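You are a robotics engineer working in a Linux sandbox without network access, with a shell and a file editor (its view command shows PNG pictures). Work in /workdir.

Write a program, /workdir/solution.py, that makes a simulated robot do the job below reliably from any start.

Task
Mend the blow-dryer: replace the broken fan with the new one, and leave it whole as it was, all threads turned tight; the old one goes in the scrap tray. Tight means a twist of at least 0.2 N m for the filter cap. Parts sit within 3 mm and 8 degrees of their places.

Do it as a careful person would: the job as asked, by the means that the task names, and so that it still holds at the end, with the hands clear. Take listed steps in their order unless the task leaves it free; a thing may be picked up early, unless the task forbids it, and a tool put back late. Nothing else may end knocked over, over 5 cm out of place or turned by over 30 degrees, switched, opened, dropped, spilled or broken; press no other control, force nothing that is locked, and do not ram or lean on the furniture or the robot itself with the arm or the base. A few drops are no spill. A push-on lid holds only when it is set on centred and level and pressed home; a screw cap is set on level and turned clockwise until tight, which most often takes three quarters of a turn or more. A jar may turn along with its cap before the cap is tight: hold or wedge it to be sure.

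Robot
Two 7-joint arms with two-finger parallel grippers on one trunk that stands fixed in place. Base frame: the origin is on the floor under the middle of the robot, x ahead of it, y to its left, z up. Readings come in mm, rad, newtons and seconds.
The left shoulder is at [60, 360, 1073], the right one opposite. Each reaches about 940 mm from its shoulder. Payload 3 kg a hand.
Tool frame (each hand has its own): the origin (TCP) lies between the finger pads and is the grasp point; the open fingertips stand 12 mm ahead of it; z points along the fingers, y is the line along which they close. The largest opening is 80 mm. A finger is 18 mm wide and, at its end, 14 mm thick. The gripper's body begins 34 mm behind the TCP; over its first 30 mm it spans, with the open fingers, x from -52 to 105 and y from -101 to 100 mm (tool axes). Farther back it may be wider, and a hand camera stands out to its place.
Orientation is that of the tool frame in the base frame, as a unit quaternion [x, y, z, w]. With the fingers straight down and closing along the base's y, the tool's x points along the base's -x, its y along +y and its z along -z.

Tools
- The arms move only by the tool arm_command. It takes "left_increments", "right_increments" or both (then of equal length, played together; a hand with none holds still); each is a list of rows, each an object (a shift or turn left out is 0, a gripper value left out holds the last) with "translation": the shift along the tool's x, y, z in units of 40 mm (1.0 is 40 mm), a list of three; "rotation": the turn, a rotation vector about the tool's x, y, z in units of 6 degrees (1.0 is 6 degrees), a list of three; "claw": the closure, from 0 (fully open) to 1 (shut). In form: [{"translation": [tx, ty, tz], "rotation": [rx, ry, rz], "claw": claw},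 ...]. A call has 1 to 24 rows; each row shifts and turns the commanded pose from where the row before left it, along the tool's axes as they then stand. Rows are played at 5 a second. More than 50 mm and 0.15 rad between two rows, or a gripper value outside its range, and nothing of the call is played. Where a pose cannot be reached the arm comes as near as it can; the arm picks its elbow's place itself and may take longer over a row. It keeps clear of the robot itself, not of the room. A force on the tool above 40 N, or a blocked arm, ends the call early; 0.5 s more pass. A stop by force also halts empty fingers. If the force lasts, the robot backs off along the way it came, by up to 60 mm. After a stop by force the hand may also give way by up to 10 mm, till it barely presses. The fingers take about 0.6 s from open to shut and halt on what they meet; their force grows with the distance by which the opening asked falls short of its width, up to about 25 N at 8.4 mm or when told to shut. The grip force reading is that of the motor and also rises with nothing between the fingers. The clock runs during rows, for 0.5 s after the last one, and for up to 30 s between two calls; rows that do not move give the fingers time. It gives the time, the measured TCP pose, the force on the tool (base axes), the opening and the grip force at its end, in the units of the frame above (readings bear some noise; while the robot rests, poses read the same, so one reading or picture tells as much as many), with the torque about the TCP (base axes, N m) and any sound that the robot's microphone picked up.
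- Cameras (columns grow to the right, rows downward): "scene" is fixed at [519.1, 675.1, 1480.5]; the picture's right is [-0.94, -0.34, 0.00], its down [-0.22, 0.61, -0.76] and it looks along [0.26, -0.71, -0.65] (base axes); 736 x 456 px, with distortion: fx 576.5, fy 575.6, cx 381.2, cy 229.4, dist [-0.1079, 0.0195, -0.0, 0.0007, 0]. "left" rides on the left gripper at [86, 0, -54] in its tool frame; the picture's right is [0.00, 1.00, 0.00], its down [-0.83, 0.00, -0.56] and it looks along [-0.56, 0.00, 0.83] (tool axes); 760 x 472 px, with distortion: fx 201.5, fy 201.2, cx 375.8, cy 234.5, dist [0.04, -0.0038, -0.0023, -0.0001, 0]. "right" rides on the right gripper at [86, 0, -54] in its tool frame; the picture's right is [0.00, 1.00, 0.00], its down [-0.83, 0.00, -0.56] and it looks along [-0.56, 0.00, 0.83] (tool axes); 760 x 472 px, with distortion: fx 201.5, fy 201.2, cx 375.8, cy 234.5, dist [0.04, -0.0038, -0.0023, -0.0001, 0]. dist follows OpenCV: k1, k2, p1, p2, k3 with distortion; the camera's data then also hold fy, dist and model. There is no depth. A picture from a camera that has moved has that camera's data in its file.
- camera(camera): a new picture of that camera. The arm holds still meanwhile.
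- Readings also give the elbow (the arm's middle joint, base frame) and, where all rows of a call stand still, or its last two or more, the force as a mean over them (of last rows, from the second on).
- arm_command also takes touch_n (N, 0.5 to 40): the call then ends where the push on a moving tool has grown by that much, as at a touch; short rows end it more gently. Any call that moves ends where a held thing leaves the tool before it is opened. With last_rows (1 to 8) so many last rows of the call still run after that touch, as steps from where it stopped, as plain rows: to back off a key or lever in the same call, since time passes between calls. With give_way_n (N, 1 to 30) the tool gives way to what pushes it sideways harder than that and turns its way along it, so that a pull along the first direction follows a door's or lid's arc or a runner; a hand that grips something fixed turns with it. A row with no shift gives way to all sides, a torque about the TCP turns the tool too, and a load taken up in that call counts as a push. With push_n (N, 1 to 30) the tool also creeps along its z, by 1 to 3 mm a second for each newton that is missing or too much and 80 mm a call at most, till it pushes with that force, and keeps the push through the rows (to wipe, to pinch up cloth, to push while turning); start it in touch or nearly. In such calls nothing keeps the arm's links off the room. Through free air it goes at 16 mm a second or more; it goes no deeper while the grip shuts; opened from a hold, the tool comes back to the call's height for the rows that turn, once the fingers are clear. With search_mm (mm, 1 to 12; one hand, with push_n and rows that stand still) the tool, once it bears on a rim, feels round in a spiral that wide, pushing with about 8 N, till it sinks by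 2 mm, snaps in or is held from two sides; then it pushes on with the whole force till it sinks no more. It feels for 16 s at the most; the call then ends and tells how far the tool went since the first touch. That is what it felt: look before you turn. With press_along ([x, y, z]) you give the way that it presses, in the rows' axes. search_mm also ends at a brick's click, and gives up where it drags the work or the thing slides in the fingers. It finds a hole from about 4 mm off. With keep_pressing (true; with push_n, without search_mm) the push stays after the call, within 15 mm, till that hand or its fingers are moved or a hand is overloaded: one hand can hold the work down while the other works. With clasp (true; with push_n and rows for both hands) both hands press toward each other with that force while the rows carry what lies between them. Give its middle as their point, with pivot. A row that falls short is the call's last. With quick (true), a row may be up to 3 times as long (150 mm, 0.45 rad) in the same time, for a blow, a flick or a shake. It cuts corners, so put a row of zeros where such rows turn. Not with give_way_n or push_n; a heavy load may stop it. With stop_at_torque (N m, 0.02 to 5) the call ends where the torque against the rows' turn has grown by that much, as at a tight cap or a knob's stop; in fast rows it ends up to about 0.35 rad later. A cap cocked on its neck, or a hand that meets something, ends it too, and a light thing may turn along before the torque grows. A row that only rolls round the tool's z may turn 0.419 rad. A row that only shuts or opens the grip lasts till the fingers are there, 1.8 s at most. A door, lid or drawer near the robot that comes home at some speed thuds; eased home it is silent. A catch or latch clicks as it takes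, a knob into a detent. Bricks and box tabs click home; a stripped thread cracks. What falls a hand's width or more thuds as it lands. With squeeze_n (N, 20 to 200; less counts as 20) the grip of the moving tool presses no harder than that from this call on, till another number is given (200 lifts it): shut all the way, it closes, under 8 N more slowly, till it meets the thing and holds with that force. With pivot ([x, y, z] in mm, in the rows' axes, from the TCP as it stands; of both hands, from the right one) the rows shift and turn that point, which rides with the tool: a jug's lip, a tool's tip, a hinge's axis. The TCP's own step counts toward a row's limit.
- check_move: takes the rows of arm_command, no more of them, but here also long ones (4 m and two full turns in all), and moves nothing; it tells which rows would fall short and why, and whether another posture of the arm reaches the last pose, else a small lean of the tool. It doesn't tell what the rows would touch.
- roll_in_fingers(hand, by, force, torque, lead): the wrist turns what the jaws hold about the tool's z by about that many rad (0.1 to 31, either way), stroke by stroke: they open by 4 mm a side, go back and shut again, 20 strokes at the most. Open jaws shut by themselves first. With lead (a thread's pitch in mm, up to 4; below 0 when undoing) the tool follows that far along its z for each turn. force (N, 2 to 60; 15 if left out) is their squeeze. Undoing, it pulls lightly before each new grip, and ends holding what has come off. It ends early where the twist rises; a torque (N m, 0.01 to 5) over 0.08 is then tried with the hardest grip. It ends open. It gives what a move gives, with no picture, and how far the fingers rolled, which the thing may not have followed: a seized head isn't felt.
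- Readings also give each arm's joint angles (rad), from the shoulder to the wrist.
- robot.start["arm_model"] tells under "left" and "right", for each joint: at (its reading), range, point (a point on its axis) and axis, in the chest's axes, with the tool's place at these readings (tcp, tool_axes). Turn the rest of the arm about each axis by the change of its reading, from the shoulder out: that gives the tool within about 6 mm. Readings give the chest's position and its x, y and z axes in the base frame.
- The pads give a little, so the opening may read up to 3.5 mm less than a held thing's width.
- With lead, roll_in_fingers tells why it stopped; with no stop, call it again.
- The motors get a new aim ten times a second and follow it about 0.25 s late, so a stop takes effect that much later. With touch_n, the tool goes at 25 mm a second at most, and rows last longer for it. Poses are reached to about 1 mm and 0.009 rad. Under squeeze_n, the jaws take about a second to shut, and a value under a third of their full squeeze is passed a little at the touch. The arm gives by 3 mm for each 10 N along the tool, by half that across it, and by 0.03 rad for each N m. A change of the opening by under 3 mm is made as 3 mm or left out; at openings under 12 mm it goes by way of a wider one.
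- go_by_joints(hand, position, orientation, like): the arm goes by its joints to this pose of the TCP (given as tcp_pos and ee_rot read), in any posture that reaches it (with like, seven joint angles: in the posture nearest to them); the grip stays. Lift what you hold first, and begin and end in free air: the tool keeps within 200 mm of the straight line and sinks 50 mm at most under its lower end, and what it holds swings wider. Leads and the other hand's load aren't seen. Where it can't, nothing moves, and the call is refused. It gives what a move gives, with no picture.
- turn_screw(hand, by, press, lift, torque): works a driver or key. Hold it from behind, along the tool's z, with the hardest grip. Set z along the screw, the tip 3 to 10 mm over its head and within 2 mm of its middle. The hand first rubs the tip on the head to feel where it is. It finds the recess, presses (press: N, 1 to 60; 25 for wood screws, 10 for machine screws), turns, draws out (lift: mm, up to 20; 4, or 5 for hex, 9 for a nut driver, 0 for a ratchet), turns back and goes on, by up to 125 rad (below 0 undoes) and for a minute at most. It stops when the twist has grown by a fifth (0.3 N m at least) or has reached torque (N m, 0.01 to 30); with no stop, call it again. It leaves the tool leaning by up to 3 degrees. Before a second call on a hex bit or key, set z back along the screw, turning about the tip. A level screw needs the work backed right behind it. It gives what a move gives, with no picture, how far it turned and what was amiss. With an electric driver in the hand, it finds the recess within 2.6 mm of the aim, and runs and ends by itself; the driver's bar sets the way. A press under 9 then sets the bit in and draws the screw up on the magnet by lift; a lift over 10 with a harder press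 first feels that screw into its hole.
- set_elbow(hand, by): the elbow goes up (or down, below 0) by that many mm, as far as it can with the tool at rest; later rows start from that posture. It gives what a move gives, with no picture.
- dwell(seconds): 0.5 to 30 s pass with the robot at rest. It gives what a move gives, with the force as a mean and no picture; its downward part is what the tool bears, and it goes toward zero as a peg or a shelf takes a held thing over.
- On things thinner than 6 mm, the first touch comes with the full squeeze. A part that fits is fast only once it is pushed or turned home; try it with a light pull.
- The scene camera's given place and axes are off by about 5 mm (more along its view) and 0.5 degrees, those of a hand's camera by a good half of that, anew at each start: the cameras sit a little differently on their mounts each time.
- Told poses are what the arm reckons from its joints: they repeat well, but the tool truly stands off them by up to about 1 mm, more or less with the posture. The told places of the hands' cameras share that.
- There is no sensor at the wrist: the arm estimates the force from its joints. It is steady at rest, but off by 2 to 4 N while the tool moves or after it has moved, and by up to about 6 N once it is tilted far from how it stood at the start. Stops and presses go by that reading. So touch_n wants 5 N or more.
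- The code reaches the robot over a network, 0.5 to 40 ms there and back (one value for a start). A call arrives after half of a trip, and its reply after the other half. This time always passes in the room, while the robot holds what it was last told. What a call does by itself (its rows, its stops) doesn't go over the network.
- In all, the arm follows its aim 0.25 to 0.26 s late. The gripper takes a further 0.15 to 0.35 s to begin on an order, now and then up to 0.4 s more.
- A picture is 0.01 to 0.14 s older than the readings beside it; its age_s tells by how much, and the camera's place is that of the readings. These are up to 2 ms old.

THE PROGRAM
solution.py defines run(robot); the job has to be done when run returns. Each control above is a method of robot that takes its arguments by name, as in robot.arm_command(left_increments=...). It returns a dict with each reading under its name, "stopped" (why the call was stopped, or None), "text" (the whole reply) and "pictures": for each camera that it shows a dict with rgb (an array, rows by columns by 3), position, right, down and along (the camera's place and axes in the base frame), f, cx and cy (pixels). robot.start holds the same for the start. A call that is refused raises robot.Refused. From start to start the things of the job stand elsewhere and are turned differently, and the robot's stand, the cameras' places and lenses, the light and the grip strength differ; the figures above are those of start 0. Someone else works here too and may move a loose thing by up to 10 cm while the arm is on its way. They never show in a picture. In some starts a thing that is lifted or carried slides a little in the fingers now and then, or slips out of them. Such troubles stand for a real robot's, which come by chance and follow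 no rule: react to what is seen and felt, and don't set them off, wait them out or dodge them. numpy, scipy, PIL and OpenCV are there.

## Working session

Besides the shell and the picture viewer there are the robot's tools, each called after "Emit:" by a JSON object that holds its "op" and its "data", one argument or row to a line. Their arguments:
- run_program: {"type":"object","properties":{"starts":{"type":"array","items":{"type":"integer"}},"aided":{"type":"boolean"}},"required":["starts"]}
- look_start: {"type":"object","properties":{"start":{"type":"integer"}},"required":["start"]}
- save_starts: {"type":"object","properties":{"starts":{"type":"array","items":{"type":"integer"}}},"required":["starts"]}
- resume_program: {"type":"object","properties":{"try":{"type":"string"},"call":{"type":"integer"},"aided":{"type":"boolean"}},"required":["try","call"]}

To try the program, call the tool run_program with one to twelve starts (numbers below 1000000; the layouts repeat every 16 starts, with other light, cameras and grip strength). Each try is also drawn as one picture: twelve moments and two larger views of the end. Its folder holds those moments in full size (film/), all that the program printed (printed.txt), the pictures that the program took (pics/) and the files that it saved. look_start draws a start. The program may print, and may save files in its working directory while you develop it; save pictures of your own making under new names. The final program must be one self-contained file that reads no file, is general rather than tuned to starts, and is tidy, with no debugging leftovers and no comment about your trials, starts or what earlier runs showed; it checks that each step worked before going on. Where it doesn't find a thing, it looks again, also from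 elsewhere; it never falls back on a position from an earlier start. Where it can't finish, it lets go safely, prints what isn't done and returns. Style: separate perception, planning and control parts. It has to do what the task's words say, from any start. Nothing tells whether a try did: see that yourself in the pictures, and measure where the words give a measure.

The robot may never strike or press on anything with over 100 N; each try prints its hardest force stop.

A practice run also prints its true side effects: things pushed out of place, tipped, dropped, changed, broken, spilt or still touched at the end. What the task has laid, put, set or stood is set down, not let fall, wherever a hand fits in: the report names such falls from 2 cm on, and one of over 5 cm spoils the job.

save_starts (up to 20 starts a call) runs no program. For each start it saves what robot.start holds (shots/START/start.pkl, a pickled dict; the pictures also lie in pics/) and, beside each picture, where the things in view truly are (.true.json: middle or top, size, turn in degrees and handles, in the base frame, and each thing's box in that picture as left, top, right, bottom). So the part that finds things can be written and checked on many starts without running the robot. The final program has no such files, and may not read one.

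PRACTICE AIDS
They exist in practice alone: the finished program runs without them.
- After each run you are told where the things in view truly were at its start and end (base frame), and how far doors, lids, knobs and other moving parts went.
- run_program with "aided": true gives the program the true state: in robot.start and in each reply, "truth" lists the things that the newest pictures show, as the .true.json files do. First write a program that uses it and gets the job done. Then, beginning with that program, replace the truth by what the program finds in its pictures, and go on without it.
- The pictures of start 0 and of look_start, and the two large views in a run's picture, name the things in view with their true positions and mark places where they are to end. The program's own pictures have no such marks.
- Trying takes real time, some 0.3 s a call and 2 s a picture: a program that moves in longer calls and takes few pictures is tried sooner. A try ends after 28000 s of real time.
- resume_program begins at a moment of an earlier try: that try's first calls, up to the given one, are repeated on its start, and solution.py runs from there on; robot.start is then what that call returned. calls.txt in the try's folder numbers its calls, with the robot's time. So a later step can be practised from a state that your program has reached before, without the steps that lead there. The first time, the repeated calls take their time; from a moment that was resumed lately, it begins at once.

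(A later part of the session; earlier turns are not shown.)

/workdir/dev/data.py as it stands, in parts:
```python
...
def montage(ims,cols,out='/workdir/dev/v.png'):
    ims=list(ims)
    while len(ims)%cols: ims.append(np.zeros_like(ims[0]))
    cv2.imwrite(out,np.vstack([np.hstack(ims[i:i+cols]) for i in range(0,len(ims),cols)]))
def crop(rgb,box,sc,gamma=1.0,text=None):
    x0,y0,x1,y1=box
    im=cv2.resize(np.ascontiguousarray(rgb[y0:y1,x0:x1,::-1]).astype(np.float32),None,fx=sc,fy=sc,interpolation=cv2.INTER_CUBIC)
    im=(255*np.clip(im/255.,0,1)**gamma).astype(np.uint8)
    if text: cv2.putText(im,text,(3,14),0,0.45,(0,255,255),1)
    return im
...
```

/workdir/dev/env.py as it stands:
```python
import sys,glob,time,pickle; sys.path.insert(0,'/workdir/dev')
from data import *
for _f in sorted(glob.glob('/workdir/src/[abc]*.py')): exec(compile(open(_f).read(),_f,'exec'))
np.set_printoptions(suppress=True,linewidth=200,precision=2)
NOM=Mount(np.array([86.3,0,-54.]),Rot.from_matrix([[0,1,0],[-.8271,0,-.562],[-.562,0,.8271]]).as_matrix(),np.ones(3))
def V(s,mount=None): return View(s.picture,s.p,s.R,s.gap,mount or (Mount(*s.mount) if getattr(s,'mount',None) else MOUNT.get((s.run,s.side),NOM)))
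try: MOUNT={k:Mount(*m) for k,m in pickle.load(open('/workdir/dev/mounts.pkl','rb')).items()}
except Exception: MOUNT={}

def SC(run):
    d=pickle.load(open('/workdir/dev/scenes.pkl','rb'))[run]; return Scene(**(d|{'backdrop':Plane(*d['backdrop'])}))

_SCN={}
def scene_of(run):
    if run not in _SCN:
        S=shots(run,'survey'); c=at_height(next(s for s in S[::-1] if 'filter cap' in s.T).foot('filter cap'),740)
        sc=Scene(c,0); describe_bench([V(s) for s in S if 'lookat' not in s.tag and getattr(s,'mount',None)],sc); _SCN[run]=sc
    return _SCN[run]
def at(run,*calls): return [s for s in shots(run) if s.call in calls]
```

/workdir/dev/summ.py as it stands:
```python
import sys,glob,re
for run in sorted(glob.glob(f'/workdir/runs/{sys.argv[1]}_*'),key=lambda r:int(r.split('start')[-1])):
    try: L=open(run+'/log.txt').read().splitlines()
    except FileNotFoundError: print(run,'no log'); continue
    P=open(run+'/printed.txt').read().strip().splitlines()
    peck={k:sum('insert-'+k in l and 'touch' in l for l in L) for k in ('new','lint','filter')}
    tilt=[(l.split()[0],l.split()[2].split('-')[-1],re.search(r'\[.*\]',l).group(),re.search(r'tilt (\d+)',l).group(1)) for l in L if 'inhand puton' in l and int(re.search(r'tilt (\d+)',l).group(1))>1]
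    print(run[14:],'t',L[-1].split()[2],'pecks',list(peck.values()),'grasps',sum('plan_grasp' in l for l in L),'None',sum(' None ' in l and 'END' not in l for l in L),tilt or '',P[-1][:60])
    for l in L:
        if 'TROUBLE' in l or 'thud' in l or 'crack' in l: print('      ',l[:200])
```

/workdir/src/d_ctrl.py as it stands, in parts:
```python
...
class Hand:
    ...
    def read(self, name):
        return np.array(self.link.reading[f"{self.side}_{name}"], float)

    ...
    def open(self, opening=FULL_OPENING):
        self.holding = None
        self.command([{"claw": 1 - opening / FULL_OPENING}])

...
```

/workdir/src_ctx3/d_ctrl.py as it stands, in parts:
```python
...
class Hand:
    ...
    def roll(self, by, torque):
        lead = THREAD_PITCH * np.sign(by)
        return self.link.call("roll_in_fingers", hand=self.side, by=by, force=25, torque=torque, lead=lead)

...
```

Emit:
{"op": "run_program", "data": {
  "starts": [10,11,14,15,16,17,18,19,20,21,22,23],
  "aided": true
}}

```text
start 10: the program ran to its end; ended at 452 s after 255 calls; force stops 0; side effects: none; picture: runs/022_start10/film.png
truly, at the start (base frame, mm): new fan middle [687.0, -9.0, 752.0], turned -83.0 degrees; filter cap middle [778.0, -88.0, 884.0], turned -25.0 degrees; scrap tray top [808.0, -218.0, 744.0], turned -90.0 degrees; capacitor middle [638.0, 235.0, 750.0], turned -90.0 degrees; switch block middle [646.0, 307.0, 750.0], turned -90.0 degrees; cold shot button middle [716.0, 307.0, 750.0], turned -90.0 degrees; cord inlet middle [646.0, 155.0, 750.0], turned -90.0 degrees; top shell middle [780.0, 198.0, 763.0], turned -90.0 degrees; bottom shell middle [740.0, 393.0, 771.0], turned -90.0 degrees; mouth grille middle [732.0, 520.0, 761.0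], turned 0.0 degrees; blow-dryer body middle [800.0, -42.0, 813.0], turned -25.0 degrees; travel dryer leaflet middle [985.0, 395.0, 873.0], turned -90.0 degrees; little pot middle [663.0, -356.0, 753.0], turned -90.0 degrees; heater middle [828.0, 530.0, 760.0], turned -180.0 degrees
truly, at the end (base frame, mm): new fan middle [777.0, -87.0, 883.0], turned -89.0 degrees; filter cap middle [777.0, -87.0, 884.0], turned 3.0 degrees; broken fan middle [807.0, -218.0, 756.0], turned -105.0 degrees; scrap tray top [809.0, -218.0, 744.0], turned -90.0 degrees; switch block middle [646.0, 307.0, 750.0], turned -90.0 degrees; little pot middle [663.0, -356.0, 753.0], turned -90.0 degrees; little pot middle [663.0, -436.0, 753.0], turned -90.0 degrees; capacitor middle [638.0, 235.0, 750.0], turned -90.0 degrees; cold shot button middle [716.0, 307.0, 750.0], turned -90.0 degrees; square lotion bottle middle [758.0, -383.0, 779.0], turned -82.0 degrees; little funnel middle [753.0, -316.0, 762.0], turned -90.0 degrees; bottom shell middle [740.0, 393.0, 771.0], turned -90.0 degrees; mouth grille middle [732.0, 520.0, 761.0], turned 0.0 degrees; cord inlet middle [646.0, 155.0, 750.0], turned -90.0 degrees; pot lid middle [663.0, -606.0, 746.0], turned -90.0 degrees; intake screen middle [732.0, 600.0, 764.0], turned 0.0 degrees
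Trying again because the filter cap slipped out of the fingers.
Trying again because the filter cap did not come off its thread.
Trying again because the filter cap did not come off its thread.
The blow-dryer is mended.

start 11: the program ran to its end; ended at 749 s after 686 calls; force stops 0; side effects: none; picture: runs/022_start11/film.png
truly, at the start (base frame, mm): lint basket middle [728.0, 62.0, 883.0], turned -25.0 degrees; new fan middle [670.0, 233.0, 752.0], turned -92.0 degrees; filter cap middle [728.0, 62.0, 884.0], turned -25.0 degrees; scrap tray top [614.0, 75.0, 744.0], turned -7.0 degrees; little funnel middle [703.0, -166.0, 762.0], turned -90.0 degrees; little pot middle [613.0, -206.0, 753.0], turned -90.0 degrees; capacitor middle [588.0, 385.0, 750.0], turned -90.0 degrees; square lotion bottle middle [708.0, -233.0, 779.0], turned -82.0 degrees; blow-dryer body middle [750.0, 108.0, 813.0], turned -25.0 degrees; cord inlet middle [596.0, 305.0, 750.0], turned -90.0 degrees; switch block middle [596.0, 457.0, 750.0], turned -90.0 degrees; square shampoo bottle middle [788.0, -166.0, 779.0], turned -82.0 degrees; little pot middle [613.0, -286.0, 753.0], turned -90.0 degrees; cold shot button middle [666.0, 456.0, 750.0], turned -90.0 degrees; scrap tray middle [614.0, 75.0, 753.0], turned -7.0 degrees; square spray bottle middle [788.0, -233.0, 779.0], turned -82.0 degrees
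truly, at the end (base frame, mm): lint basket middle [729.0, 62.0, 883.0], turned -23.0 degrees; filter cap middle [685.0, -60.0, 766.0], turned 8.0 degrees; broken fan middle [611.0, 75.0, 756.0], turned -85.0 degrees; scrap tray top [615.0, 77.0, 744.0], turned -6.0 degrees; capacitor middle [588.0, 385.0, 750.0], turned -90.0 degrees; cord inlet middle [596.0, 305.0, 750.0], turned -90.0 degrees; switch block middle [596.0, 457.0, 750.0], turned -90.0 degrees; pot lid middle [613.0, -456.0, 746.0], turned -90.0 degrees; little pot middle [613.0, -286.0, 753.0], turned -90.0 degrees; cold shot button middle [666.0, 456.0, 750.0], turned -90.0 degrees; little pot middle [613.0, -206.0, 753.0], turned -90.0 degrees; square lotion bottle middle [708.0, -233.0, 779.0], turned -82.0 degrees; kit caddy middle [738.0, -371.0, 754.0], turned -90.0 degrees; bottle cap middle [708.0, -506.0, 748.0], turned -90.0 degrees; top shell middle [730.0, 348.0, 763.0], turned -90.0 degrees; bottom shell middle [690.0, 543.0, 771.0], turned -90.0 degrees
Trying again because the filter cap slipped out of the fingers.
Trying again because the filter cap did not go in.
Trying again because the filter cap did not go in.
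Trying again because the filter cap is not where it was.
Trying again because the filter cap did not go in.
Stopped because the filter cap did not go in. Not done: screw the filter cap tight.

start 14: the program ran to its end; ended at 353 s after 202 calls; force stops 0; side effects: none; picture: runs/022_start14/film.png
truly, at the start (base frame, mm): new fan middle [689.0, 123.0, 752.0], turned -81.0 degrees; filter cap middle [778.0, 12.0, 884.0], turned -25.0 degrees; scrap tray top [808.0, -118.0, 744.0], turned -90.0 degrees; cord inlet middle [646.0, 255.0, 750.0], turned -90.0 degrees; capacitor middle [638.0, 335.0, 750.0], turned -90.0 degrees; switch block middle [646.0, 407.0, 750.0], turned -90.0 degrees; little pot middle [663.0, -256.0, 753.0], turned -90.0 degrees; cold shot button middle [716.0, 407.0, 750.0], turned -90.0 degrees; little pot middle [663.0, -336.0, 753.0], turned -90.0 degrees; little funnel middle [753.0, -216.0, 762.0], turned -90.0 degrees; top shell middle [780.0, 298.0, 763.0], turned -90.0 degrees; square lotion bottle middle [758.0, -283.0, 779.0], turned -82.0 degrees; blow-dryer body middle [800.0, 58.0, 813.0], turned -25.0 degrees
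truly, at the end (base frame, mm): lint basket middle [779.0, 13.0, 883.0], turned -28.0 degrees; filter cap middle [779.0, 13.0, 884.0], turned -26.0 degrees; broken fan middle [803.0, -117.0, 756.0], turned -104.0 degrees; scrap tray top [813.0, -118.0, 744.0], turned -90.0 degrees; capacitor middle [638.0, 335.0, 750.0], turned -90.0 degrees; switch block middle [646.0, 407.0, 750.0], turned -90.0 degrees; little pot middle [663.0, -336.0, 753.0], turned -90.0 degrees; cord inlet middle [646.0, 255.0, 750.0], turned -90.0 degrees; little pot middle [663.0, -256.0, 753.0], turned -90.0 degrees; pot lid middle [663.0, -506.0, 746.0], turned -90.0 degrees; cold shot button middle [716.0, 407.0, 750.0], turned -90.0 degrees; square lotion bottle middle [758.0, -283.0, 779.0], turned -82.0 degrees; bottom shell middle [740.0, 493.0, 771.0], turned -90.0 degrees; little funnel middle [753.0, -216.0, 762.0], turned -90.0 degrees; kit caddy middle [788.0, -421.0, 754.0], turned -90.0 degrees; top shell middle [780.0, 298.0, 763.0], turned -90.0 degrees
The blow-dryer is mended.

start 15: the program ran to its end; ended at 391 s after 236 calls; force stops 0; side effects: none; picture: runs/022_start15/film.png
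truly, at the start (base frame, mm): new fan middle [574.0, 157.0, 752.0], turned -127.0 degrees; filter cap middle [728.0, 112.0, 884.0], turned -25.0 degrees; scrap tray top [758.0, -18.0, 744.0], turned -90.0 degrees; cord inlet middle [596.0, 355.0, 750.0], turned -90.0 degrees; capacitor middle [588.0, 435.0, 750.0], turned -90.0 degrees; blow-dryer body middle [750.0, 158.0, 813.0], turned -25.0 degrees; top shell middle [730.0, 398.0, 763.0], turned -90.0 degrees; square lotion bottle middle [708.0, -183.0, 779.0], turned -82.0 degrees; little funnel middle [703.0, -116.0, 762.0], turned -90.0 degrees; switch block middle [596.0, 507.0, 750.0], turned -90.0 degrees; square spray bottle middle [788.0, -183.0, 779.0], turned -82.0 degrees; cold shot button middle [666.0, 506.0, 750.0], turned -90.0 degrees; square shampoo bottle middle [788.0, -116.0, 779.0], turned -82.0 degrees; little pot middle [613.0, -156.0, 753.0], turned -90.0 degrees; little pot middle [613.0, -236.0, 753.0], turned -90.0 degrees; kit caddy middle [738.0, -321.0, 754.0], turned -90.0 degrees
truly, at the end (base frame, mm): lint basket middle [728.0, 113.0, 883.0], turned -48.0 degrees; filter cap middle [728.0, 113.0, 884.0], turned -33.0 degrees; broken fan middle [753.0, -17.0, 756.0], turned -107.0 degrees; scrap tray top [758.0, -18.0, 744.0], turned -90.0 degrees; cord inlet middle [596.0, 355.0, 750.0], turned -90.0 degrees; capacitor middle [588.0, 435.0, 750.0], turned -90.0 degrees; pot lid middle [613.0, -406.0, 746.0], turned -90.0 degrees; little pot middle [613.0, -236.0, 753.0], turned -90.0 degrees; cold shot button middle [666.0, 506.0, 750.0], turned -90.0 degrees; bottle cap middle [708.0, -456.0, 748.0], turned -90.0 degrees; kit caddy middle [738.0, -321.0, 754.0],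 turned -90.0 degrees; top shell middle [730.0, 398.0, 763.0], turned -90.0 degrees; little pot middle [613.0, -156.0, 753.0], turned -90.0 degrees; square lotion bottle middle [708.0, -183.0, 779.0], turned -82.0 degrees; bottom shell middle [690.0, 593.0, 771.0], turned -90.0 degrees; blow-dryer body middle [749.0, 159.0, 813.0], turned -25.0 degrees
Trying again because the filter cap slipped out of the fingers.
The blow-dryer is mended.

start 16: the program ran to its end; ended at 355 s after 207 calls; force stops 0; side effects: none; picture: runs/022_start16/film.png
truly, at the start (base frame, mm): new fan middle [661.0, 149.0, 752.0], turned -91.0 degrees; filter cap middle [778.0, 112.0, 884.0], turned -25.0 degrees; scrap tray top [808.0, -18.0, 744.0], turned -90.0 degrees; little pot middle [663.0, -236.0, 753.0], turned -90.0 degrees; little pot middle [663.0, -156.0, 753.0], turned -90.0 degrees; square lotion bottle middle [758.0, -183.0, 779.0], turned -82.0 degrees; little funnel middle [753.0, -116.0, 762.0], turned -90.0 degrees; pot lid middle [663.0, -406.0, 746.0], turned -90.0 degrees
truly, at the end (base frame, mm): lint basket middle [779.0, 113.0, 883.0], turned -22.0 degrees; filter cap middle [778.0, 113.0, 884.0], turned -27.0 degrees; broken fan middle [810.0, -34.0, 756.0], turned -75.0 degrees; scrap tray top [808.0, -18.0, 744.0], turned -90.0 degrees; capacitor middle [638.0, 435.0, 750.0], turned -90.0 degrees; cord inlet middle [646.0, 355.0, 750.0], turned -90.0 degrees; pot lid middle [663.0, -406.0, 746.0], turned -90.0 degrees; little pot middle [663.0, -236.0, 753.0], turned -90.0 degrees; cold shot button middle [716.0, 506.0, 750.0], turned -90.0 degrees; bottle cap middle [758.0, -456.0, 748.0], turned -90.0 degrees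; little pot middle [663.0, -156.0, 753.0], turned -90.0 degrees; kit caddy middle [788.0, -321.0, 754.0], turned -90.0 degrees; top shell middle [780.0, 398.0, 763.0], turned -90.0 degrees; square lotion bottle middle [758.0, -183.0, 779.0], turned -82.0 degrees
The blow-dryer is mended.

start 17: the program ran to its end; ended at 347 s after 197 calls; force stops 0; side effects: none; picture: runs/022_start17/film.png
truly, at the start (base frame, mm): new fan middle [709.0, 174.0, 752.0], turned -117.0 degrees; filter cap middle [728.0, 12.0, 884.0], turned -25.0 degrees; scrap tray top [758.0, -118.0, 744.0], turned -90.0 degrees; cord inlet middle [596.0, 255.0, 750.0], turned -90.0 degrees; little pot middle [613.0, -256.0, 753.0], turned -90.0 degrees; capacitor middle [588.0, 335.0, 750.0], turned -90.0 degrees; little funnel middle [703.0, -216.0, 762.0], turned -90.0 degrees; square lotion bottle middle [708.0, -283.0, 779.0], turned -82.0 degrees; little pot middle [613.0, -336.0, 753.0], turned -90.0 degrees; switch block middle [596.0, 407.0, 750.0], turned -90.0 degrees; square shampoo bottle middle [788.0, -216.0, 779.0], turned -82.0 degrees; square spray bottle middle [788.0, -283.0, 779.0], turned -82.0 degrees; blow-dryer body middle [750.0, 58.0, 813.0], turned -25.0 degrees; scrap tray middle [758.0, -118.0, 753.0], turned -90.0 degrees; cold shot button middle [666.0, 406.0, 750.0], turned -90.0 degrees; top shell middle [730.0, 298.0, 763.0], turned -90.0 degrees
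truly, at the end (base frame, mm): lint basket middle [730.0, 12.0, 883.0], turned -24.0 degrees; filter cap middle [729.0, 12.0, 884.0], turned -24.0 degrees; broken fan middle [757.0, -116.0, 756.0], turned -115.0 degrees; scrap tray top [760.0, -118.0, 744.0], turned -90.0 degrees; capacitor middle [588.0, 335.0, 750.0], turned -90.0 degrees; switch block middle [596.0, 407.0, 750.0], turned -90.0 degrees; little pot middle [613.0, -336.0, 753.0], turned -90.0 degrees; cord inlet middle [596.0, 255.0, 750.0], turned -90.0 degrees; little pot middle [613.0, -256.0, 753.0], turned -90.0 degrees; pot lid middle [613.0, -506.0, 746.0], turned -90.0 degrees; cold shot button middle [666.0, 406.0, 750.0], turned -90.0 degrees; square lotion bottle middle [708.0, -283.0, 779.0], turned -82.0 degrees; bottom shell middle [690.0, 493.0, 771.0], turned -90.0 degrees; kit caddy middle [738.0, -421.0, 754.0], turned -90.0 degrees; little funnel middle [703.0, -216.0, 762.0], turned -90.0 degrees; top shell middle [730.0, 298.0, 763.0], turned -90.0 degrees
The blow-dryer is mended.

start 18: the program ran to its end; ended at 360 s after 203 calls; force stops 0; side effects: none; picture: runs/022_start18/film.png
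truly, at the start (base frame, mm): lint basket middle [728.0, 62.0, 883.0], turned -25.0 degrees; new fan middle [791.0, 227.0, 752.0], turned -83.0 degrees; filter cap middle [728.0, 62.0, 884.0], turned -25.0 degrees; scrap tray top [758.0, -68.0, 744.0], turned -90.0 degrees; cord inlet middle [596.0, 305.0, 750.0], turned -90.0 degrees; capacitor middle [588.0, 385.0, 750.0], turned -90.0 degrees; switch block middle [596.0, 457.0, 750.0], turned -90.0 degrees; top shell middle [730.0, 348.0, 763.0], turned -90.0 degrees; cold shot button middle [666.0, 456.0, 750.0], turned -90.0 degrees; blow-dryer body middle [750.0, 108.0, 813.0], turned -25.0 degrees; little funnel middle [703.0, -166.0, 762.0], turned -90.0 degrees; little pot middle [613.0, -206.0, 753.0], turned -90.0 degrees; square lotion bottle middle [708.0, -233.0, 779.0], turned -82.0 degrees; little pot middle [613.0, -286.0, 753.0], turned -90.0 degrees; square shampoo bottle middle [788.0, -166.0, 779.0], turned -82.0 degrees; bottom shell middle [690.0, 543.0, 771.0], turned -90.0 degrees
truly, at the end (base frame, mm): lint basket middle [729.0, 62.0, 883.0], turned -22.0 degrees; filter cap middle [729.0, 62.0, 884.0], turned -26.0 degrees; broken fan middle [756.0, -66.0, 756.0], turned -114.0 degrees; scrap tray top [759.0, -68.0, 744.0], turned -90.0 degrees; capacitor middle [588.0, 385.0, 750.0], turned -90.0 degrees; cord inlet middle [596.0, 305.0, 750.0], turned -90.0 degrees; switch block middle [596.0, 457.0, 750.0], turned -90.0 degrees; pot lid middle [613.0, -456.0, 746.0], turned -90.0 degrees; little pot middle [613.0, -286.0, 753.0], turned -90.0 degrees; cold shot button middle [666.0, 456.0, 750.0], turned -90.0 degrees; little pot middle [613.0, -206.0, 753.0], turned -90.0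 degrees; square lotion bottle middle [708.0, -233.0, 779.0], turned -82.0 degrees; kit caddy middle [738.0, -371.0, 754.0], turned -90.0 degrees; bottle cap middle [708.0, -506.0, 748.0], turned -90.0 degrees; top shell middle [730.0, 348.0, 763.0], turned -90.0 degrees; bottom shell middle [690.0, 543.0, 771.0], turned -90.0 degrees
The blow-dryer is mended.

start 19: the program ran to its end; ended at 393 s after 233 calls; force stops 0; side effects: none; picture: runs/022_start19/film.png
truly, at the start (base frame, mm): new fan middle [680.0, 129.0, 752.0], turned -111.0 degrees; filter cap middle [778.0, 12.0, 884.0], turned -25.0 degrees; scrap tray top [808.0, -118.0, 744.0], turned -90.0 degrees; cord inlet middle [646.0, 255.0, 750.0], turned -90.0 degrees; little pot middle [663.0, -256.0, 753.0], turned -90.0 degrees; capacitor middle [638.0, 335.0, 750.0], turned -90.0 degrees; little pot middle [663.0, -336.0, 753.0], turned -90.0 degrees; little funnel middle [753.0, -216.0, 762.0], turned -90.0 degrees; square lotion bottle middle [758.0, -283.0, 779.0], turned -82.0 degrees; blow-dryer body middle [800.0, 58.0, 813.0], turned -25.0 degrees; switch block middle [646.0, 407.0, 750.0], turned -90.0 degrees; top shell middle [780.0, 298.0, 763.0], turned -90.0 degrees; square shampoo bottle middle [838.0, -216.0, 779.0], turned -82.0 degrees; square spray bottle middle [838.0, -283.0, 779.0], turned -82.0 degrees; cold shot button middle [716.0, 407.0, 750.0], turned -90.0 degrees; scrap tray middle [808.0, -118.0, 753.0], turned -90.0 degrees
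truly, at the end (base frame, mm): lint basket middle [778.0, 13.0, 883.0], turned -32.0 degrees; filter cap middle [778.0, 12.0, 884.0], turned -26.0 degrees; broken fan middle [805.0, -117.0, 756.0], turned -115.0 degrees; scrap tray top [809.0, -118.0, 744.0], turned -90.0 degrees; capacitor middle [638.0, 335.0, 750.0], turned -90.0 degrees; switch block middle [646.0, 407.0, 750.0], turned -90.0 degrees; little pot middle [663.0, -336.0, 753.0], turned -90.0 degrees; cord inlet middle [646.0, 255.0, 750.0], turned -90.0 degrees; little pot middle [663.0, -256.0, 753.0], turned -90.0 degrees; pot lid middle [663.0, -506.0, 746.0], turned -90.0 degrees; cold shot button middle [716.0, 407.0, 750.0], turned -90.0 degrees; square lotion bottle middle [758.0, -283.0, 779.0], turned -82.0 degrees; bottom shell middle [740.0, 493.0, 771.0], turned -90.0 degrees; little funnel middle [753.0, -216.0, 762.0], turned -90.0 degrees; kit caddy middle [788.0, -421.0, 754.0], turned -90.0 degrees; top shell middle [780.0, 298.0, 763.0], turned -90.0 degrees
Trying again because the fingers did not get hold of the filter cap.
The blow-dryer is mended.

start 20: the program ran to its end; ended at 387 s after 225 calls; force stops 0; side effects: none; picture: runs/022_start20/film.png
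truly, at the start (base frame, mm): new fan middle [594.0, 69.0, 752.0], turned -91.0 degrees; filter cap middle [728.0, -38.0, 884.0], turned -25.0 degrees; scrap tray top [758.0, -168.0, 744.0], turned -90.0 degrees; cord inlet middle [596.0, 205.0, 750.0], turned -90.0 degrees; capacitor middle [588.0, 285.0, 750.0], turned -90.0 degrees; top shell middle [730.0, 248.0, 763.0], turned -90.0 degrees; switch block middle [596.0, 357.0, 750.0], turned -90.0 degrees; cold shot button middle [666.0, 357.0, 750.0], turned -90.0 degrees; blow-dryer body middle [750.0, 8.0, 813.0], turned -25.0 degrees; little pot middle [613.0, -306.0, 753.0], turned -90.0 degrees; bottom shell middle [690.0, 443.0, 771.0], turned -90.0 degrees; little funnel middle [703.0, -266.0, 762.0], turned -90.0 degrees; square lotion bottle middle [708.0, -333.0, 779.0], turned -82.0 degrees; little pot middle [613.0, -386.0, 753.0], turned -90.0 degrees; scrap tray middle [758.0, -168.0, 753.0], turned -90.0 degrees; square shampoo bottle middle [788.0, -266.0, 779.0], turned -82.0 degrees
truly, at the end (base frame, mm): new fan middle [729.0, -39.0, 883.0], turned -66.0 degrees; filter cap middle [729.0, -39.0, 884.0], turned 153.0 degrees; broken fan middle [751.0, -165.0, 756.0], turned -115.0 degrees; scrap tray top [758.0, -168.0, 744.0], turned -90.0 degrees; switch block middle [596.0, 357.0, 750.0], turned -90.0 degrees; little pot middle [613.0, -386.0, 753.0], turned -90.0 degrees; capacitor middle [588.0, 285.0, 750.0], turned -90.0 degrees; little pot middle [613.0, -306.0, 753.0], turned -90.0 degrees; cold shot button middle [666.0, 357.0, 750.0], turned -90.0 degrees; square lotion bottle middle [708.0, -333.0, 779.0], turned -82.0 degrees; cord inlet middle [596.0, 205.0, 750.0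], turned -90.0 degrees; bottom shell middle [690.0, 443.0, 771.0], turned -90.0 degrees; pot lid middle [613.0, -556.0, 746.0], turned -90.0 degrees; little funnel middle [703.0, -266.0, 762.0], turned -90.0 degrees; mouth grille middle [682.0, 570.0, 761.0], turned 0.0 degrees; kit caddy middle [738.0, -471.0, 754.0], turned -90.0 degrees
The blow-dryer is mended.

start 21: the program ran to its end; ended at 353 s after 200 calls; force stops 0; side effects: none; picture: runs/022_start21/film.png
truly, at the start (base frame, mm): new fan middle [646.0, 103.0, 752.0], turned -80.0 degrees; filter cap middle [778.0, 62.0, 884.0], turned -25.0 degrees; scrap tray top [808.0, -68.0, 744.0], turned -90.0 degrees; cord inlet middle [646.0, 305.0, 750.0], turned -90.0 degrees; capacitor middle [638.0, 385.0, 750.0], turned -90.0 degrees; little pot middle [663.0, -206.0, 753.0], turned -90.0 degrees; little pot middle [663.0, -286.0, 753.0], turned -90.0 degrees; square lotion bottle middle [758.0, -233.0, 779.0], turned -82.0 degrees; little funnel middle [753.0, -166.0, 762.0], turned -90.0 degrees; switch block middle [646.0, 456.0, 750.0], turned -90.0 degrees; square spray bottle middle [838.0, -233.0, 779.0], turned -82.0 degrees; square shampoo bottle middle [838.0, -166.0, 779.0], turned -82.0 degrees; cold shot button middle [716.0, 456.0, 750.0], turned -90.0 degrees; kit caddy middle [788.0, -371.0, 754.0], turned -90.0 degrees; blow-dryer body middle [800.0, 108.0, 813.0], turned -25.0 degrees; pot lid middle [663.0, -456.0, 746.0], turned -90.0 degrees
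truly, at the end (base frame, mm): lint basket middle [778.0, 62.0, 883.0], turned -24.0 degrees; filter cap middle [778.0, 62.0, 884.0], turned -26.0 degrees; broken fan middle [788.0, -66.0, 756.0], turned -111.0 degrees; scrap tray top [809.0, -68.0, 744.0], turned -90.0 degrees; capacitor middle [638.0, 385.0, 750.0], turned -90.0 degrees; cord inlet middle [646.0, 305.0, 750.0], turned -90.0 degrees; pot lid middle [663.0, -456.0, 746.0], turned -90.0 degrees; little pot middle [663.0, -286.0, 753.0], turned -90.0 degrees; little pot middle [663.0, -206.0, 753.0], turned -90.0 degrees; cold shot button middle [716.0, 456.0, 750.0], turned -90.0 degrees; square lotion bottle middle [758.0, -233.0, 779.0], turned -82.0 degrees; kit caddy middle [788.0, -371.0, 754.0], turned -90.0 degrees; bottle cap middle [758.0, -506.0, 748.0], turned -90.0 degrees; top shell middle [780.0, 348.0, 763.0], turned -90.0 degrees; bottom shell middle [740.0, 543.0, 771.0], turned -90.0 degrees; little funnel middle [753.0, -166.0, 762.0], turned -90.0 degrees
The blow-dryer is mended.

start 22: the program ran to its end; ended at 352 s after 201 calls; force stops 0; side effects: none; picture: runs/022_start22/film.png
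truly, at the start (base frame, mm): new fan middle [574.0, 135.0, 752.0], turned -119.0 degrees; filter cap middle [728.0, 12.0, 884.0], turned -25.0 degrees; scrap tray top [758.0, -118.0, 744.0], turned -90.0 degrees; little pot middle [613.0, -256.0, 753.0], turned -90.0 degrees; little funnel middle [703.0, -216.0, 762.0], turned -90.0 degrees; square lotion bottle middle [708.0, -283.0, 779.0], turned -82.0 degrees; little pot middle [613.0, -336.0, 753.0], turned -90.0 degrees; blow-dryer body middle [750.0, 58.0, 813.0], turned -25.0 degrees; capacitor middle [588.0, 335.0, 750.0], turned -90.0 degrees; square shampoo bottle middle [788.0, -216.0, 779.0], turned -82.0 degrees; scrap tray middle [758.0, -118.0, 753.0], turned -90.0 degrees; cord inlet middle [596.0, 255.0, 750.0], turned -90.0 degrees; switch block middle [596.0, 407.0, 750.0], turned -90.0 degrees; square spray bottle middle [788.0, -283.0, 779.0], turned -82.0 degrees; cold shot button middle [666.0, 406.0, 750.0], turned -90.0 degrees; top shell middle [730.0, 298.0, 763.0], turned -90.0 degrees
truly, at the end (base frame, mm): lint basket middle [728.0, 12.0, 883.0], turned -57.0 degrees; filter cap middle [728.0, 12.0, 884.0], turned -26.0 degrees; broken fan middle [753.0, -117.0, 756.0], turned -106.0 degrees; scrap tray top [758.0, -118.0, 744.0], turned -90.0 degrees; capacitor middle [588.0, 335.0, 750.0], turned -90.0 degrees; switch block middle [596.0, 407.0, 750.0], turned -90.0 degrees; little pot middle [613.0, -336.0, 753.0], turned -90.0 degrees; cord inlet middle [596.0, 255.0, 750.0], turned -90.0 degrees; little pot middle [613.0, -256.0, 753.0], turned -90.0 degrees; cold shot button middle [666.0, 406.0, 750.0], turned -90.0 degrees; pot lid middle [613.0, -506.0, 746.0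], turned -90.0 degrees; square lotion bottle middle [708.0, -283.0, 779.0], turned -82.0 degrees; bottom shell middle [690.0, 493.0, 771.0], turned -90.0 degrees; kit caddy middle [738.0, -421.0, 754.0], turned -90.0 degrees; little funnel middle [703.0, -216.0, 762.0], turned -90.0 degrees; top shell middle [730.0, 298.0, 763.0], turned -90.0 degrees
The blow-dryer is mended.

start 23: the program ran to its end; ended at 123 s after 54 calls; force stops 0; side effects: sd cover is still touched; picture: runs/022_start23/film.png
truly, at the start (base frame, mm): lint basket middle [728.0, 12.0, 883.0], turned -25.0 degrees; new fan middle [739.0, 185.0, 752.0], turned -92.0 degrees; filter cap middle [728.0, 12.0, 884.0], turned -25.0 degrees; scrap tray top [758.0, -118.0, 744.0], turned -90.0 degrees; square lotion bottle middle [708.0, -283.0, 779.0], turned -82.0 degrees; little funnel middle [703.0, -216.0, 762.0], turned -90.0 degrees; capacitor middle [588.0, 335.0, 750.0], turned -90.0 degrees; cord inlet middle [596.0, 255.0, 750.0], turned -90.0 degrees; little pot middle [613.0, -256.0, 753.0], turned -90.0 degrees; switch block middle [596.0, 407.0, 750.0], turned -90.0 degrees; square shampoo bottle middle [788.0, -216.0, 779.0], turned -82.0 degrees; square spray bottle middle [788.0, -283.0, 779.0], turned -82.0 degrees; little pot middle [613.0, -336.0, 753.0], turned -90.0 degrees; cold shot button middle [666.0, 406.0, 750.0], turned -90.0 degrees; top shell middle [730.0, 298.0, 763.0], turned -90.0 degrees; scrap tray middle [758.0, -118.0, 753.0], turned -90.0 degrees
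truly, at the end (base frame, mm): lint basket middle [728.0, 13.0, 883.0], turned -25.0 degrees; new fan middle [739.0, 185.0, 752.0], turned -92.0 degrees; filter cap middle [636.0, 110.0, 768.0], turned -27.0 degrees; scrap tray top [758.0, -118.0, 744.0], turned -90.0 degrees; blow-dryer body middle [750.0, 59.0, 813.0], turned -25.0 degrees; cord inlet middle [596.0, 255.0, 750.0], turned -90.0 degrees; top shell middle [730.0, 298.0, 763.0], turned -90.0 degrees; capacitor middle [588.0, 335.0, 750.0], turned -90.0 degrees; scrap tray middle [758.0, -118.0, 753.0], turned -90.0 degrees; cold shot button middle [666.0, 406.0, 750.0], turned -90.0 degrees; dryer repair leaflet middle [935.0, 12.0, 873.0], turned -90.0 degrees; little pot middle [613.0, -336.0, 753.0], turned -90.0 degrees; little funnel middle [703.0, -216.0, 762.0], turned -90.0 degrees; little pot middle [613.0, -256.0, 753.0], turned -90.0 degrees; pot lid middle [613.0, -506.0, 746.0], turned -90.0 degrees; square shampoo bottle middle [788.0, -216.0, 779.0], turned -82.0 degrees
Trying again because the filter cap was not felt to stand.
Stopped because the filter cap was not felt to stand. Not done: take off the filter cap; take out the lint basket; put the broken fan in the scrap tray; press the new fan on; put the lint basket back; screw the filter cap tight.
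The left hand could not be cleared because the filter cap was not felt to stand.
```

```bash
cd /workdir; python dev/summ.py 022 | cut -c1-230; echo; cut -c1-200 runs/022_start23/log.txt | sed -n 6,16p; echo; grep -A16 -m1 TROUBLE runs/022_start10/log.txt | cut -c1-260
```

```text
022_start10 t 451.5 pecks [1, 1, 1] grasps 3 None 0  The blow-dryer is mended.
       38 TROUBLE the filter cap slipped out of the fingers
       58 TROUBLE the filter cap did not come off its thread
       72 TROUBLE the filter cap did not come off its thread
022_start11 t 749.2 pecks [1, 1, 68] grasps 8 None 1 [('222', 'filter', '[ 1.3 -0.6 11. ]', '180'), ('336', 'filter', '[ 0.9 -0.6 10.6]', '180'), ('469', 'filter', '[ 2.  -0.  10.4]', '180'), ('588', 'filter', '[ 2.1 -0.2 11.2]', 
       192 TROUBLE the filter cap slipped out of the fingers
       309 TROUBLE the filter cap did not go in
       423 TROUBLE the filter cap did not go in
       440 TROUBLE the filter cap is not where it was
       557 TROUBLE the filter cap did not go in
022_start14 t 352.9 pecks [1, 1, 1] grasps 3 None 0  The blow-dryer is mended.
022_start15 t 391.1 pecks [1, 1, 1] grasps 5 None 0  The blow-dryer is mended.
       191 TROUBLE the filter cap slipped out of the fingers
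022_start16 t 354.8 pecks [1, 1, 1] grasps 3 None 0  The blow-dryer is mended.
022_start17 t 346.5 pecks [1, 1, 1] grasps 3 None 0  The blow-dryer is mended.
022_start18 t 360.0 pecks [1, 1, 1] grasps 3 None 0  The blow-dryer is mended.
022_start19 t 393.4 pecks [1, 1, 1] grasps 4 None 0  The blow-dryer is mended.
       188 TROUBLE the fingers did not get hold of the filter cap
022_start20 t 387.4 pecks [1, 4, 1] grasps 3 None 0  The blow-dryer is mended.
022_start21 t 352.8 pecks [1, 1, 1] grasps 3 None 0  The blow-dryer is mended.
022_start22 t 351.8 pecks [1, 1, 1] grasps 3 None 0  The blow-dryer is mended.
022_start23 t 123.2 pecks [0, 0, 0] grasps 0 None 0  The left hand could not be cleared because the filter cap wa
       42 TROUBLE the filter cap was not felt to stand

30 find_seated filter cap [728.1  11.7 857.8] err [ 0.1 -0.3 -0.2] tilt 0 q 0.35 0.3s
35    | setaside-takeoff-liftoff-filter ['fingers rolled: -13.963', 'strokes: 5', 'stopped: it has come off its thread and is still held'] left [728.6  13.7 905.9] F[-0.4 -1.  -0.9]
37 first_reachable left a bare spot on the mat -> Pose(point=array([638.1, 111.7, 776.7]), yaw=0, lean=0.0)
40    | setaside-park-setdown-filter ['stopped in row 4 (left hand): touch, as far along as the tool got'] left [638.1 112.2 796.7] F[1.4 0.4 0.7]
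41    | setaside-park-setdown-filter ['stopped in row 2 (left hand): touch, as far along as the tool got'] left [637.9 112.2 796.6] F[-1.3 -0.1  1. ]
42    | setaside-park-setdown-filter ['stopped in row 2 (left hand): touch, as far along as the tool got'] left [638.5 111.9 796.5] F[-1.7  0.9  1. ]
42 TROUBLE the filter cap was not felt to stand
43 first_reachable left a bare spot on the mat -> Pose(point=array([638.1, 111.7, 776.7]), yaw=0, lean=0.0)
46    | recover-park-setdown-filter ['stopped in row 3 (left hand): touch, as far along as the tool got'] left [638.5 111.7 796.7] F[1.4 0.3 2. ]
47    | recover-park-setdown-filter ['stopped in row 3 (left hand): touch, as far along as the tool got'] left [638.8 111.5 796.7] F[1.2 1.5 0.9]
48    | recover-park-setdown-filter ['stopped in row 2 (left hand): touch, as far along as the tool got'] left [638.9 111.4 796.6] F[0.2 1.  0.7]

38 TROUBLE the filter cap slipped out of the fingers
46 find_seated filter cap [778.4 -88.6 864.2] err [-0.6  0.4  0.2] tilt 0 q 0.28 0.3s
52 find_seated filter cap [778.  -88.6 864.4] err [-1.   0.4  0.4] tilt 0 q 0.29 0.2s
57    | setaside-takeoff-liftoff-filter ['fingers rolled: -0.192', 'strokes: 2', 'stopped: the twist at the wrist rose to the torque asked for'] right [778.3 -88.9 901.5] F[ 2.2 -2.1  0.5]
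58 TROUBLE the filter cap did not come off its thread
66 find_seated filter cap [778.1 -87.9 864.4] err [-0.9  0.1  0.4] tilt 0 q 0.29 0.3s
71    | setaside-takeoff-liftoff-filter ['fingers rolled: -0.192', 'strokes: 2', 'stopped: the twist at the wrist rose to the torque asked for'] right [778.6 -89.  902.5] F[1.7 0.4 1.6]
72 TROUBLE the filter cap did not come off its thread
80 find_seated filter cap [778.5 -88.  864.2] err [-0.5  0.   0.2] tilt 0 q 0.29 0.3s
87    | setaside-takeoff-liftoff-filter ['fingers rolled: -3.857', 'strokes: 3', 'stopped: it has come off its thread and is still held'] right [779.3 -88.8 908.4] F[1.3 0.4 0.5]
89 first_reachable right a bare spot on the mat -> Pose(point=array([ 677.9, -158.2,  777. ]), yaw=0, lean=0.0)
93    | setaside-park-setdown-filter ['stopped in row 9 (right hand): touch, as far along as the tool got'] right [ 678.5 -158.   776.7] F[ 2.3 -0.1  0.4]
96 find_standing filter cap [ 677.9 -158.2  740. ] err [-0.1 -0.2  0. ] tilt 0 q 0.43 0.1s
102 find_seated lint basket [778.5 -88.1 864.3] err [-0.5 -0.1  0.3] tilt 0 q 0.30 0.5s
112 first_reachable right a bare spot on the mat -> Pose(point=array([647.9, -78.2, 768.5]), yaw=-40, lean=0.0)
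115    | setaside-park-setdown-lint ['stopped in row 9 (right hand): touch, as far along as the tool got'] right [648.7 -77.3 768.6] F[2.2 2.3 1.8]
118 find_standing lint basket [647.5 -78.1 740. ] err [-0.5 -0.1  0. ] tilt 0 q 0.33 0.1s
```

```bash
cd /workdir; grep -B6 -A22 -m1 TROUBLE runs/022_start11/log.txt | cut -c1-180; echo; grep -B5 -A5 -m1 TROUBLE runs/022_start19/log.txt | cut -c1-180
```

```text
168    | puton-insert-lint ['stopped in row 13 (left hand): touch, as far along as the tool got'] left [728.6  61.6 891.7] F[ 3.  -0.1  1.7]
176 find_seated lint basket [727.6  63.3 864.5] err [-0.4  0.3  0.5] tilt 0 q 0.29 0.5s
177 plan_grasp filter cap -> ('left', Pose(point=array([687.4, -58.9, 776.7]), yaw=30, lean=0))
179 find_standing filter cap [686.  -58.9 739.7] err [-1.   0.1 -0.3] tilt 0 q 0.37 0.1s
182 find_standing filter cap [687.  -58.8 739.7] err [ 0.   0.2 -0.3] tilt 0 q 0.38 0.1s
192    | puton-insert-filter ['stopped in row 4 (left hand): the held thing left the tool; the commanded pose is now the measured one'] left [686.6 -59.7 949.3] F[0.5 0.6 0.4]
192 TROUBLE the filter cap slipped out of the fingers
208 find_standing filter cap [600.4 -27.5 739.7] err [ 0.4 -1.5 -0.3] tilt 180 q 0.39 0.8s
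209 plan_grasp filter cap -> ('left', Pose(point=array([600.4, -27.5, 776.7]), yaw=40, lean=0))
211 find_standing filter cap [600.  -27.  739.7] err [ 0.  -1.  -0.3] tilt 180 q 0.34 0.1s
214 find_standing filter cap [601.7 -25.3 739.7] err [ 1.7  0.7 -0.3] tilt 180 q 0.29 0.1s
222    inhand puton-insert-filter [ 1.3 -0.6 11. ] tilt 180 gap 58.3
222 find_held filter cap [ 0.5 -0.  34.8] ref [-0.1  0.  36.9] q 0.42 0.1s
228    | puton-insert-filter ['stopped in row 4 (left hand): touch, as far along as the tool got'] left [727.5  63.  939.1] F[ 1.  -0.6  2.1]
234    | puton-insert-filter ['stopped in row 3 (left hand): touch, as far along as the tool got'] left [729.   63.8 939.3] F[ 1.9 -0.1  1.2]
237    | puton-insert-filter ['stopped in row 4 (left hand): touch, as far along as the tool got'] left [729.3  64.5 939. ] F[ 2.1 -0.3  0.9]
241    | puton-insert-filter ['stopped in row 3 (left hand): touch, as far along as the tool got'] left [727.3  64.3 939. ] F[1.3 0.1 0.6]
244    | puton-insert-filter ['stopped in row 4 (left hand): touch, as far along as the tool got'] left [726.   62.6 939.3] F[-0.8 -1.2  1.6]
251    | puton-insert-filter ['stopped in row 4 (left hand): touch, as far along as the tool got'] left [726.6  62.4 939. ] F[ 0.8 -0.6  1.7]
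254    | puton-insert-filter ['stopped in row 4 (left hand): touch, as far along as the tool got'] left [728.7  61.9 939.1] F[1.  0.6 0.9]
261    | puton-insert-filter ['stopped in row 4 (left hand): touch, as far along as the tool got'] left [731.7  63.  939.1] F[ 0.7 -0.8 -0.2]
268    | puton-insert-filter ['stopped in row 4 (left hand): touch, as far along as the tool got'] left [731.1  64.8 939. ] F[-0.7  0.8  0. ]
271    | puton-insert-filter ['stopped in row 4 (left hand): touch, as far along as the tool got'] left [728.9  66.2 939.1] F[-0.2  0.8  0.2]
278    | puton-insert-filter ['stopped in row 3 (left hand): touch, as far along as the tool got'] left [727.4  66.5 939. ] F[ 0.6 -0.4  0.7]
285    | puton-insert-filter ['stopped in row 4 (left hand): touch, as far along as the tool got'] left [724.9  65.5 939.2] F[ 0.7 -0.7 -0.1]
288    | puton-insert-filter ['stopped in row 3 (left hand): touch, as far along as the tool got'] left [724.5  63.1 939. ] F[ 0.1 -1.   1.2]
292    | puton-insert-filter ['stopped in row 4 (left hand): touch, as far along as the tool got'] left [724.8  61.  939. ] F[ 2.5 -0.2  0.3]
297    | puton-insert-filter ['stopped in row 3 (left hand): touch, as far along as the tool got'] left [726.8  60.4 939. ] F[0.9 0.2 0.9]
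301    | puton-insert-filter ['stopped in row 3 (left hand): touch, as far along as the tool got'] left [728.9  60.1 939.1] F[ 1.8 -0.2  0.5]

165    | puton-insert-lint ['stopped in row 14 (left hand): touch, as far along as the tool got'] left [777.9  11.9 891.6] F[ 1.  -0.6  1. ]
173 find_seated lint basket [778.1  12.5 864.5] err [0.1 0.5 0.5] tilt 0 q 0.30 0.4s
174 plan_grasp filter cap -> ('left', Pose(point=array([678.2, -58.9, 776.7]), yaw=0, lean=0))
176 find_standing filter cap [679.3 -58.9 739.7] err [ 1.3  0.1 -0.3] tilt 0 q 0.45 0.1s
179 find_standing filter cap [678.4 -58.8 739.7] err [ 0.4  0.2 -0.3] tilt 0 q 0.39 0.1s
188 TROUBLE the fingers did not get hold of the filter cap
204 find_standing filter cap [614.2  12.2 739.7] err [ 1.2  1.2 -0.3] tilt 0 q 0.37 0.8s
205 plan_grasp filter cap -> ('left', Pose(point=array([614.2,  12.2, 776.7]), yaw=0, lean=0))
207 find_standing filter cap [614.5  11.  739.7] err [ 1.5  0.  -0.3] tilt 0 q 0.45 0.1s
210 find_standing filter cap [613.8  11.  739.7] err [ 0.8 -0.  -0.3] tilt 0 q 0.47 0.1s
219    inhand puton-insert-filter [ 0.  -0.4 11.1] tilt 0 gap 58.5
```

```bash
cd /workdir
cat > dev/x5.py <<'E'
exec(open('/workdir/dev/env.py').read())
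r='/workdir/runs/022_start11'
S=at(r,179,182,211,214,222)
ims=[crop(s.rgb,(255,130,505,330),2,0.6,s.name) for s in S]
import os
print(os.listdir('/workdir/runs/022_start23/film'))
f=sorted(glob.glob('/workdir/runs/022_start23/film/*'))[-1]; ims.append(cv2.resize(cv2.imread(f),(500,400)))
montage(ims,3)
E
python dev/x5.py; grep -B2 -A3 -m1 TROUBLE runs/022_start15/log.txt | cut -c1-200;  grep -B2 -m1 TROUBLE runs/022_start10/log.txt | cut -c1-220
```

```text
['08_107s.png', '01_6s.png', '05_32s.png', '03_17s.png', '00_0s.png', '07_101s.png', '06_37s.png', '10_120s.png', '11_123s.png', '04_24s.png', '02_12s.png', '09_113s.png']
182 find_standing filter cap [648.5 233.  739.3] err [-0.5 -0.  -0.7] tilt 0 q 0.43 0.1s
191    | puton-filter ['stopped in row 3 (left hand): the held thing left the tool; the commanded pose is now the measured one'] left [648.6 232.9 815.9] F[-1.4  0.6 -2.7]
191 TROUBLE the filter cap slipped out of the fingers
207 find_standing filter cap [649.4 220.4 739.3] err [-0.6 -0.6 -0.7] tilt 0 q 0.43 0.8s
208 plan_grasp filter cap -> ('left', Pose(point=array([649.4, 220.4, 776.3]), yaw=0, lean=0))
210 find_standing filter cap [649.6 221.5 739.3] err [-0.4  0.5 -0.7] tilt 0 q 0.46 0.1s
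37    | setaside-takeoff-liftoff-filter ['fingers rolled: -13.439', 'strokes: 5', 'stopped: it has come off its thread and is still held'] right [778.5 -89.3 906.3] F[ 0.3 -0.6  0.6]
38    | setaside-takeoff-liftoff-filter ['stopped in row 5 (right hand): the held thing left the tool; the commanded pose is now the measured one'] right [778.4 -89.  942.5] F[ 1.8 -0.1  1.7]
38 TROUBLE the filter cap slipped out of the fingers
```

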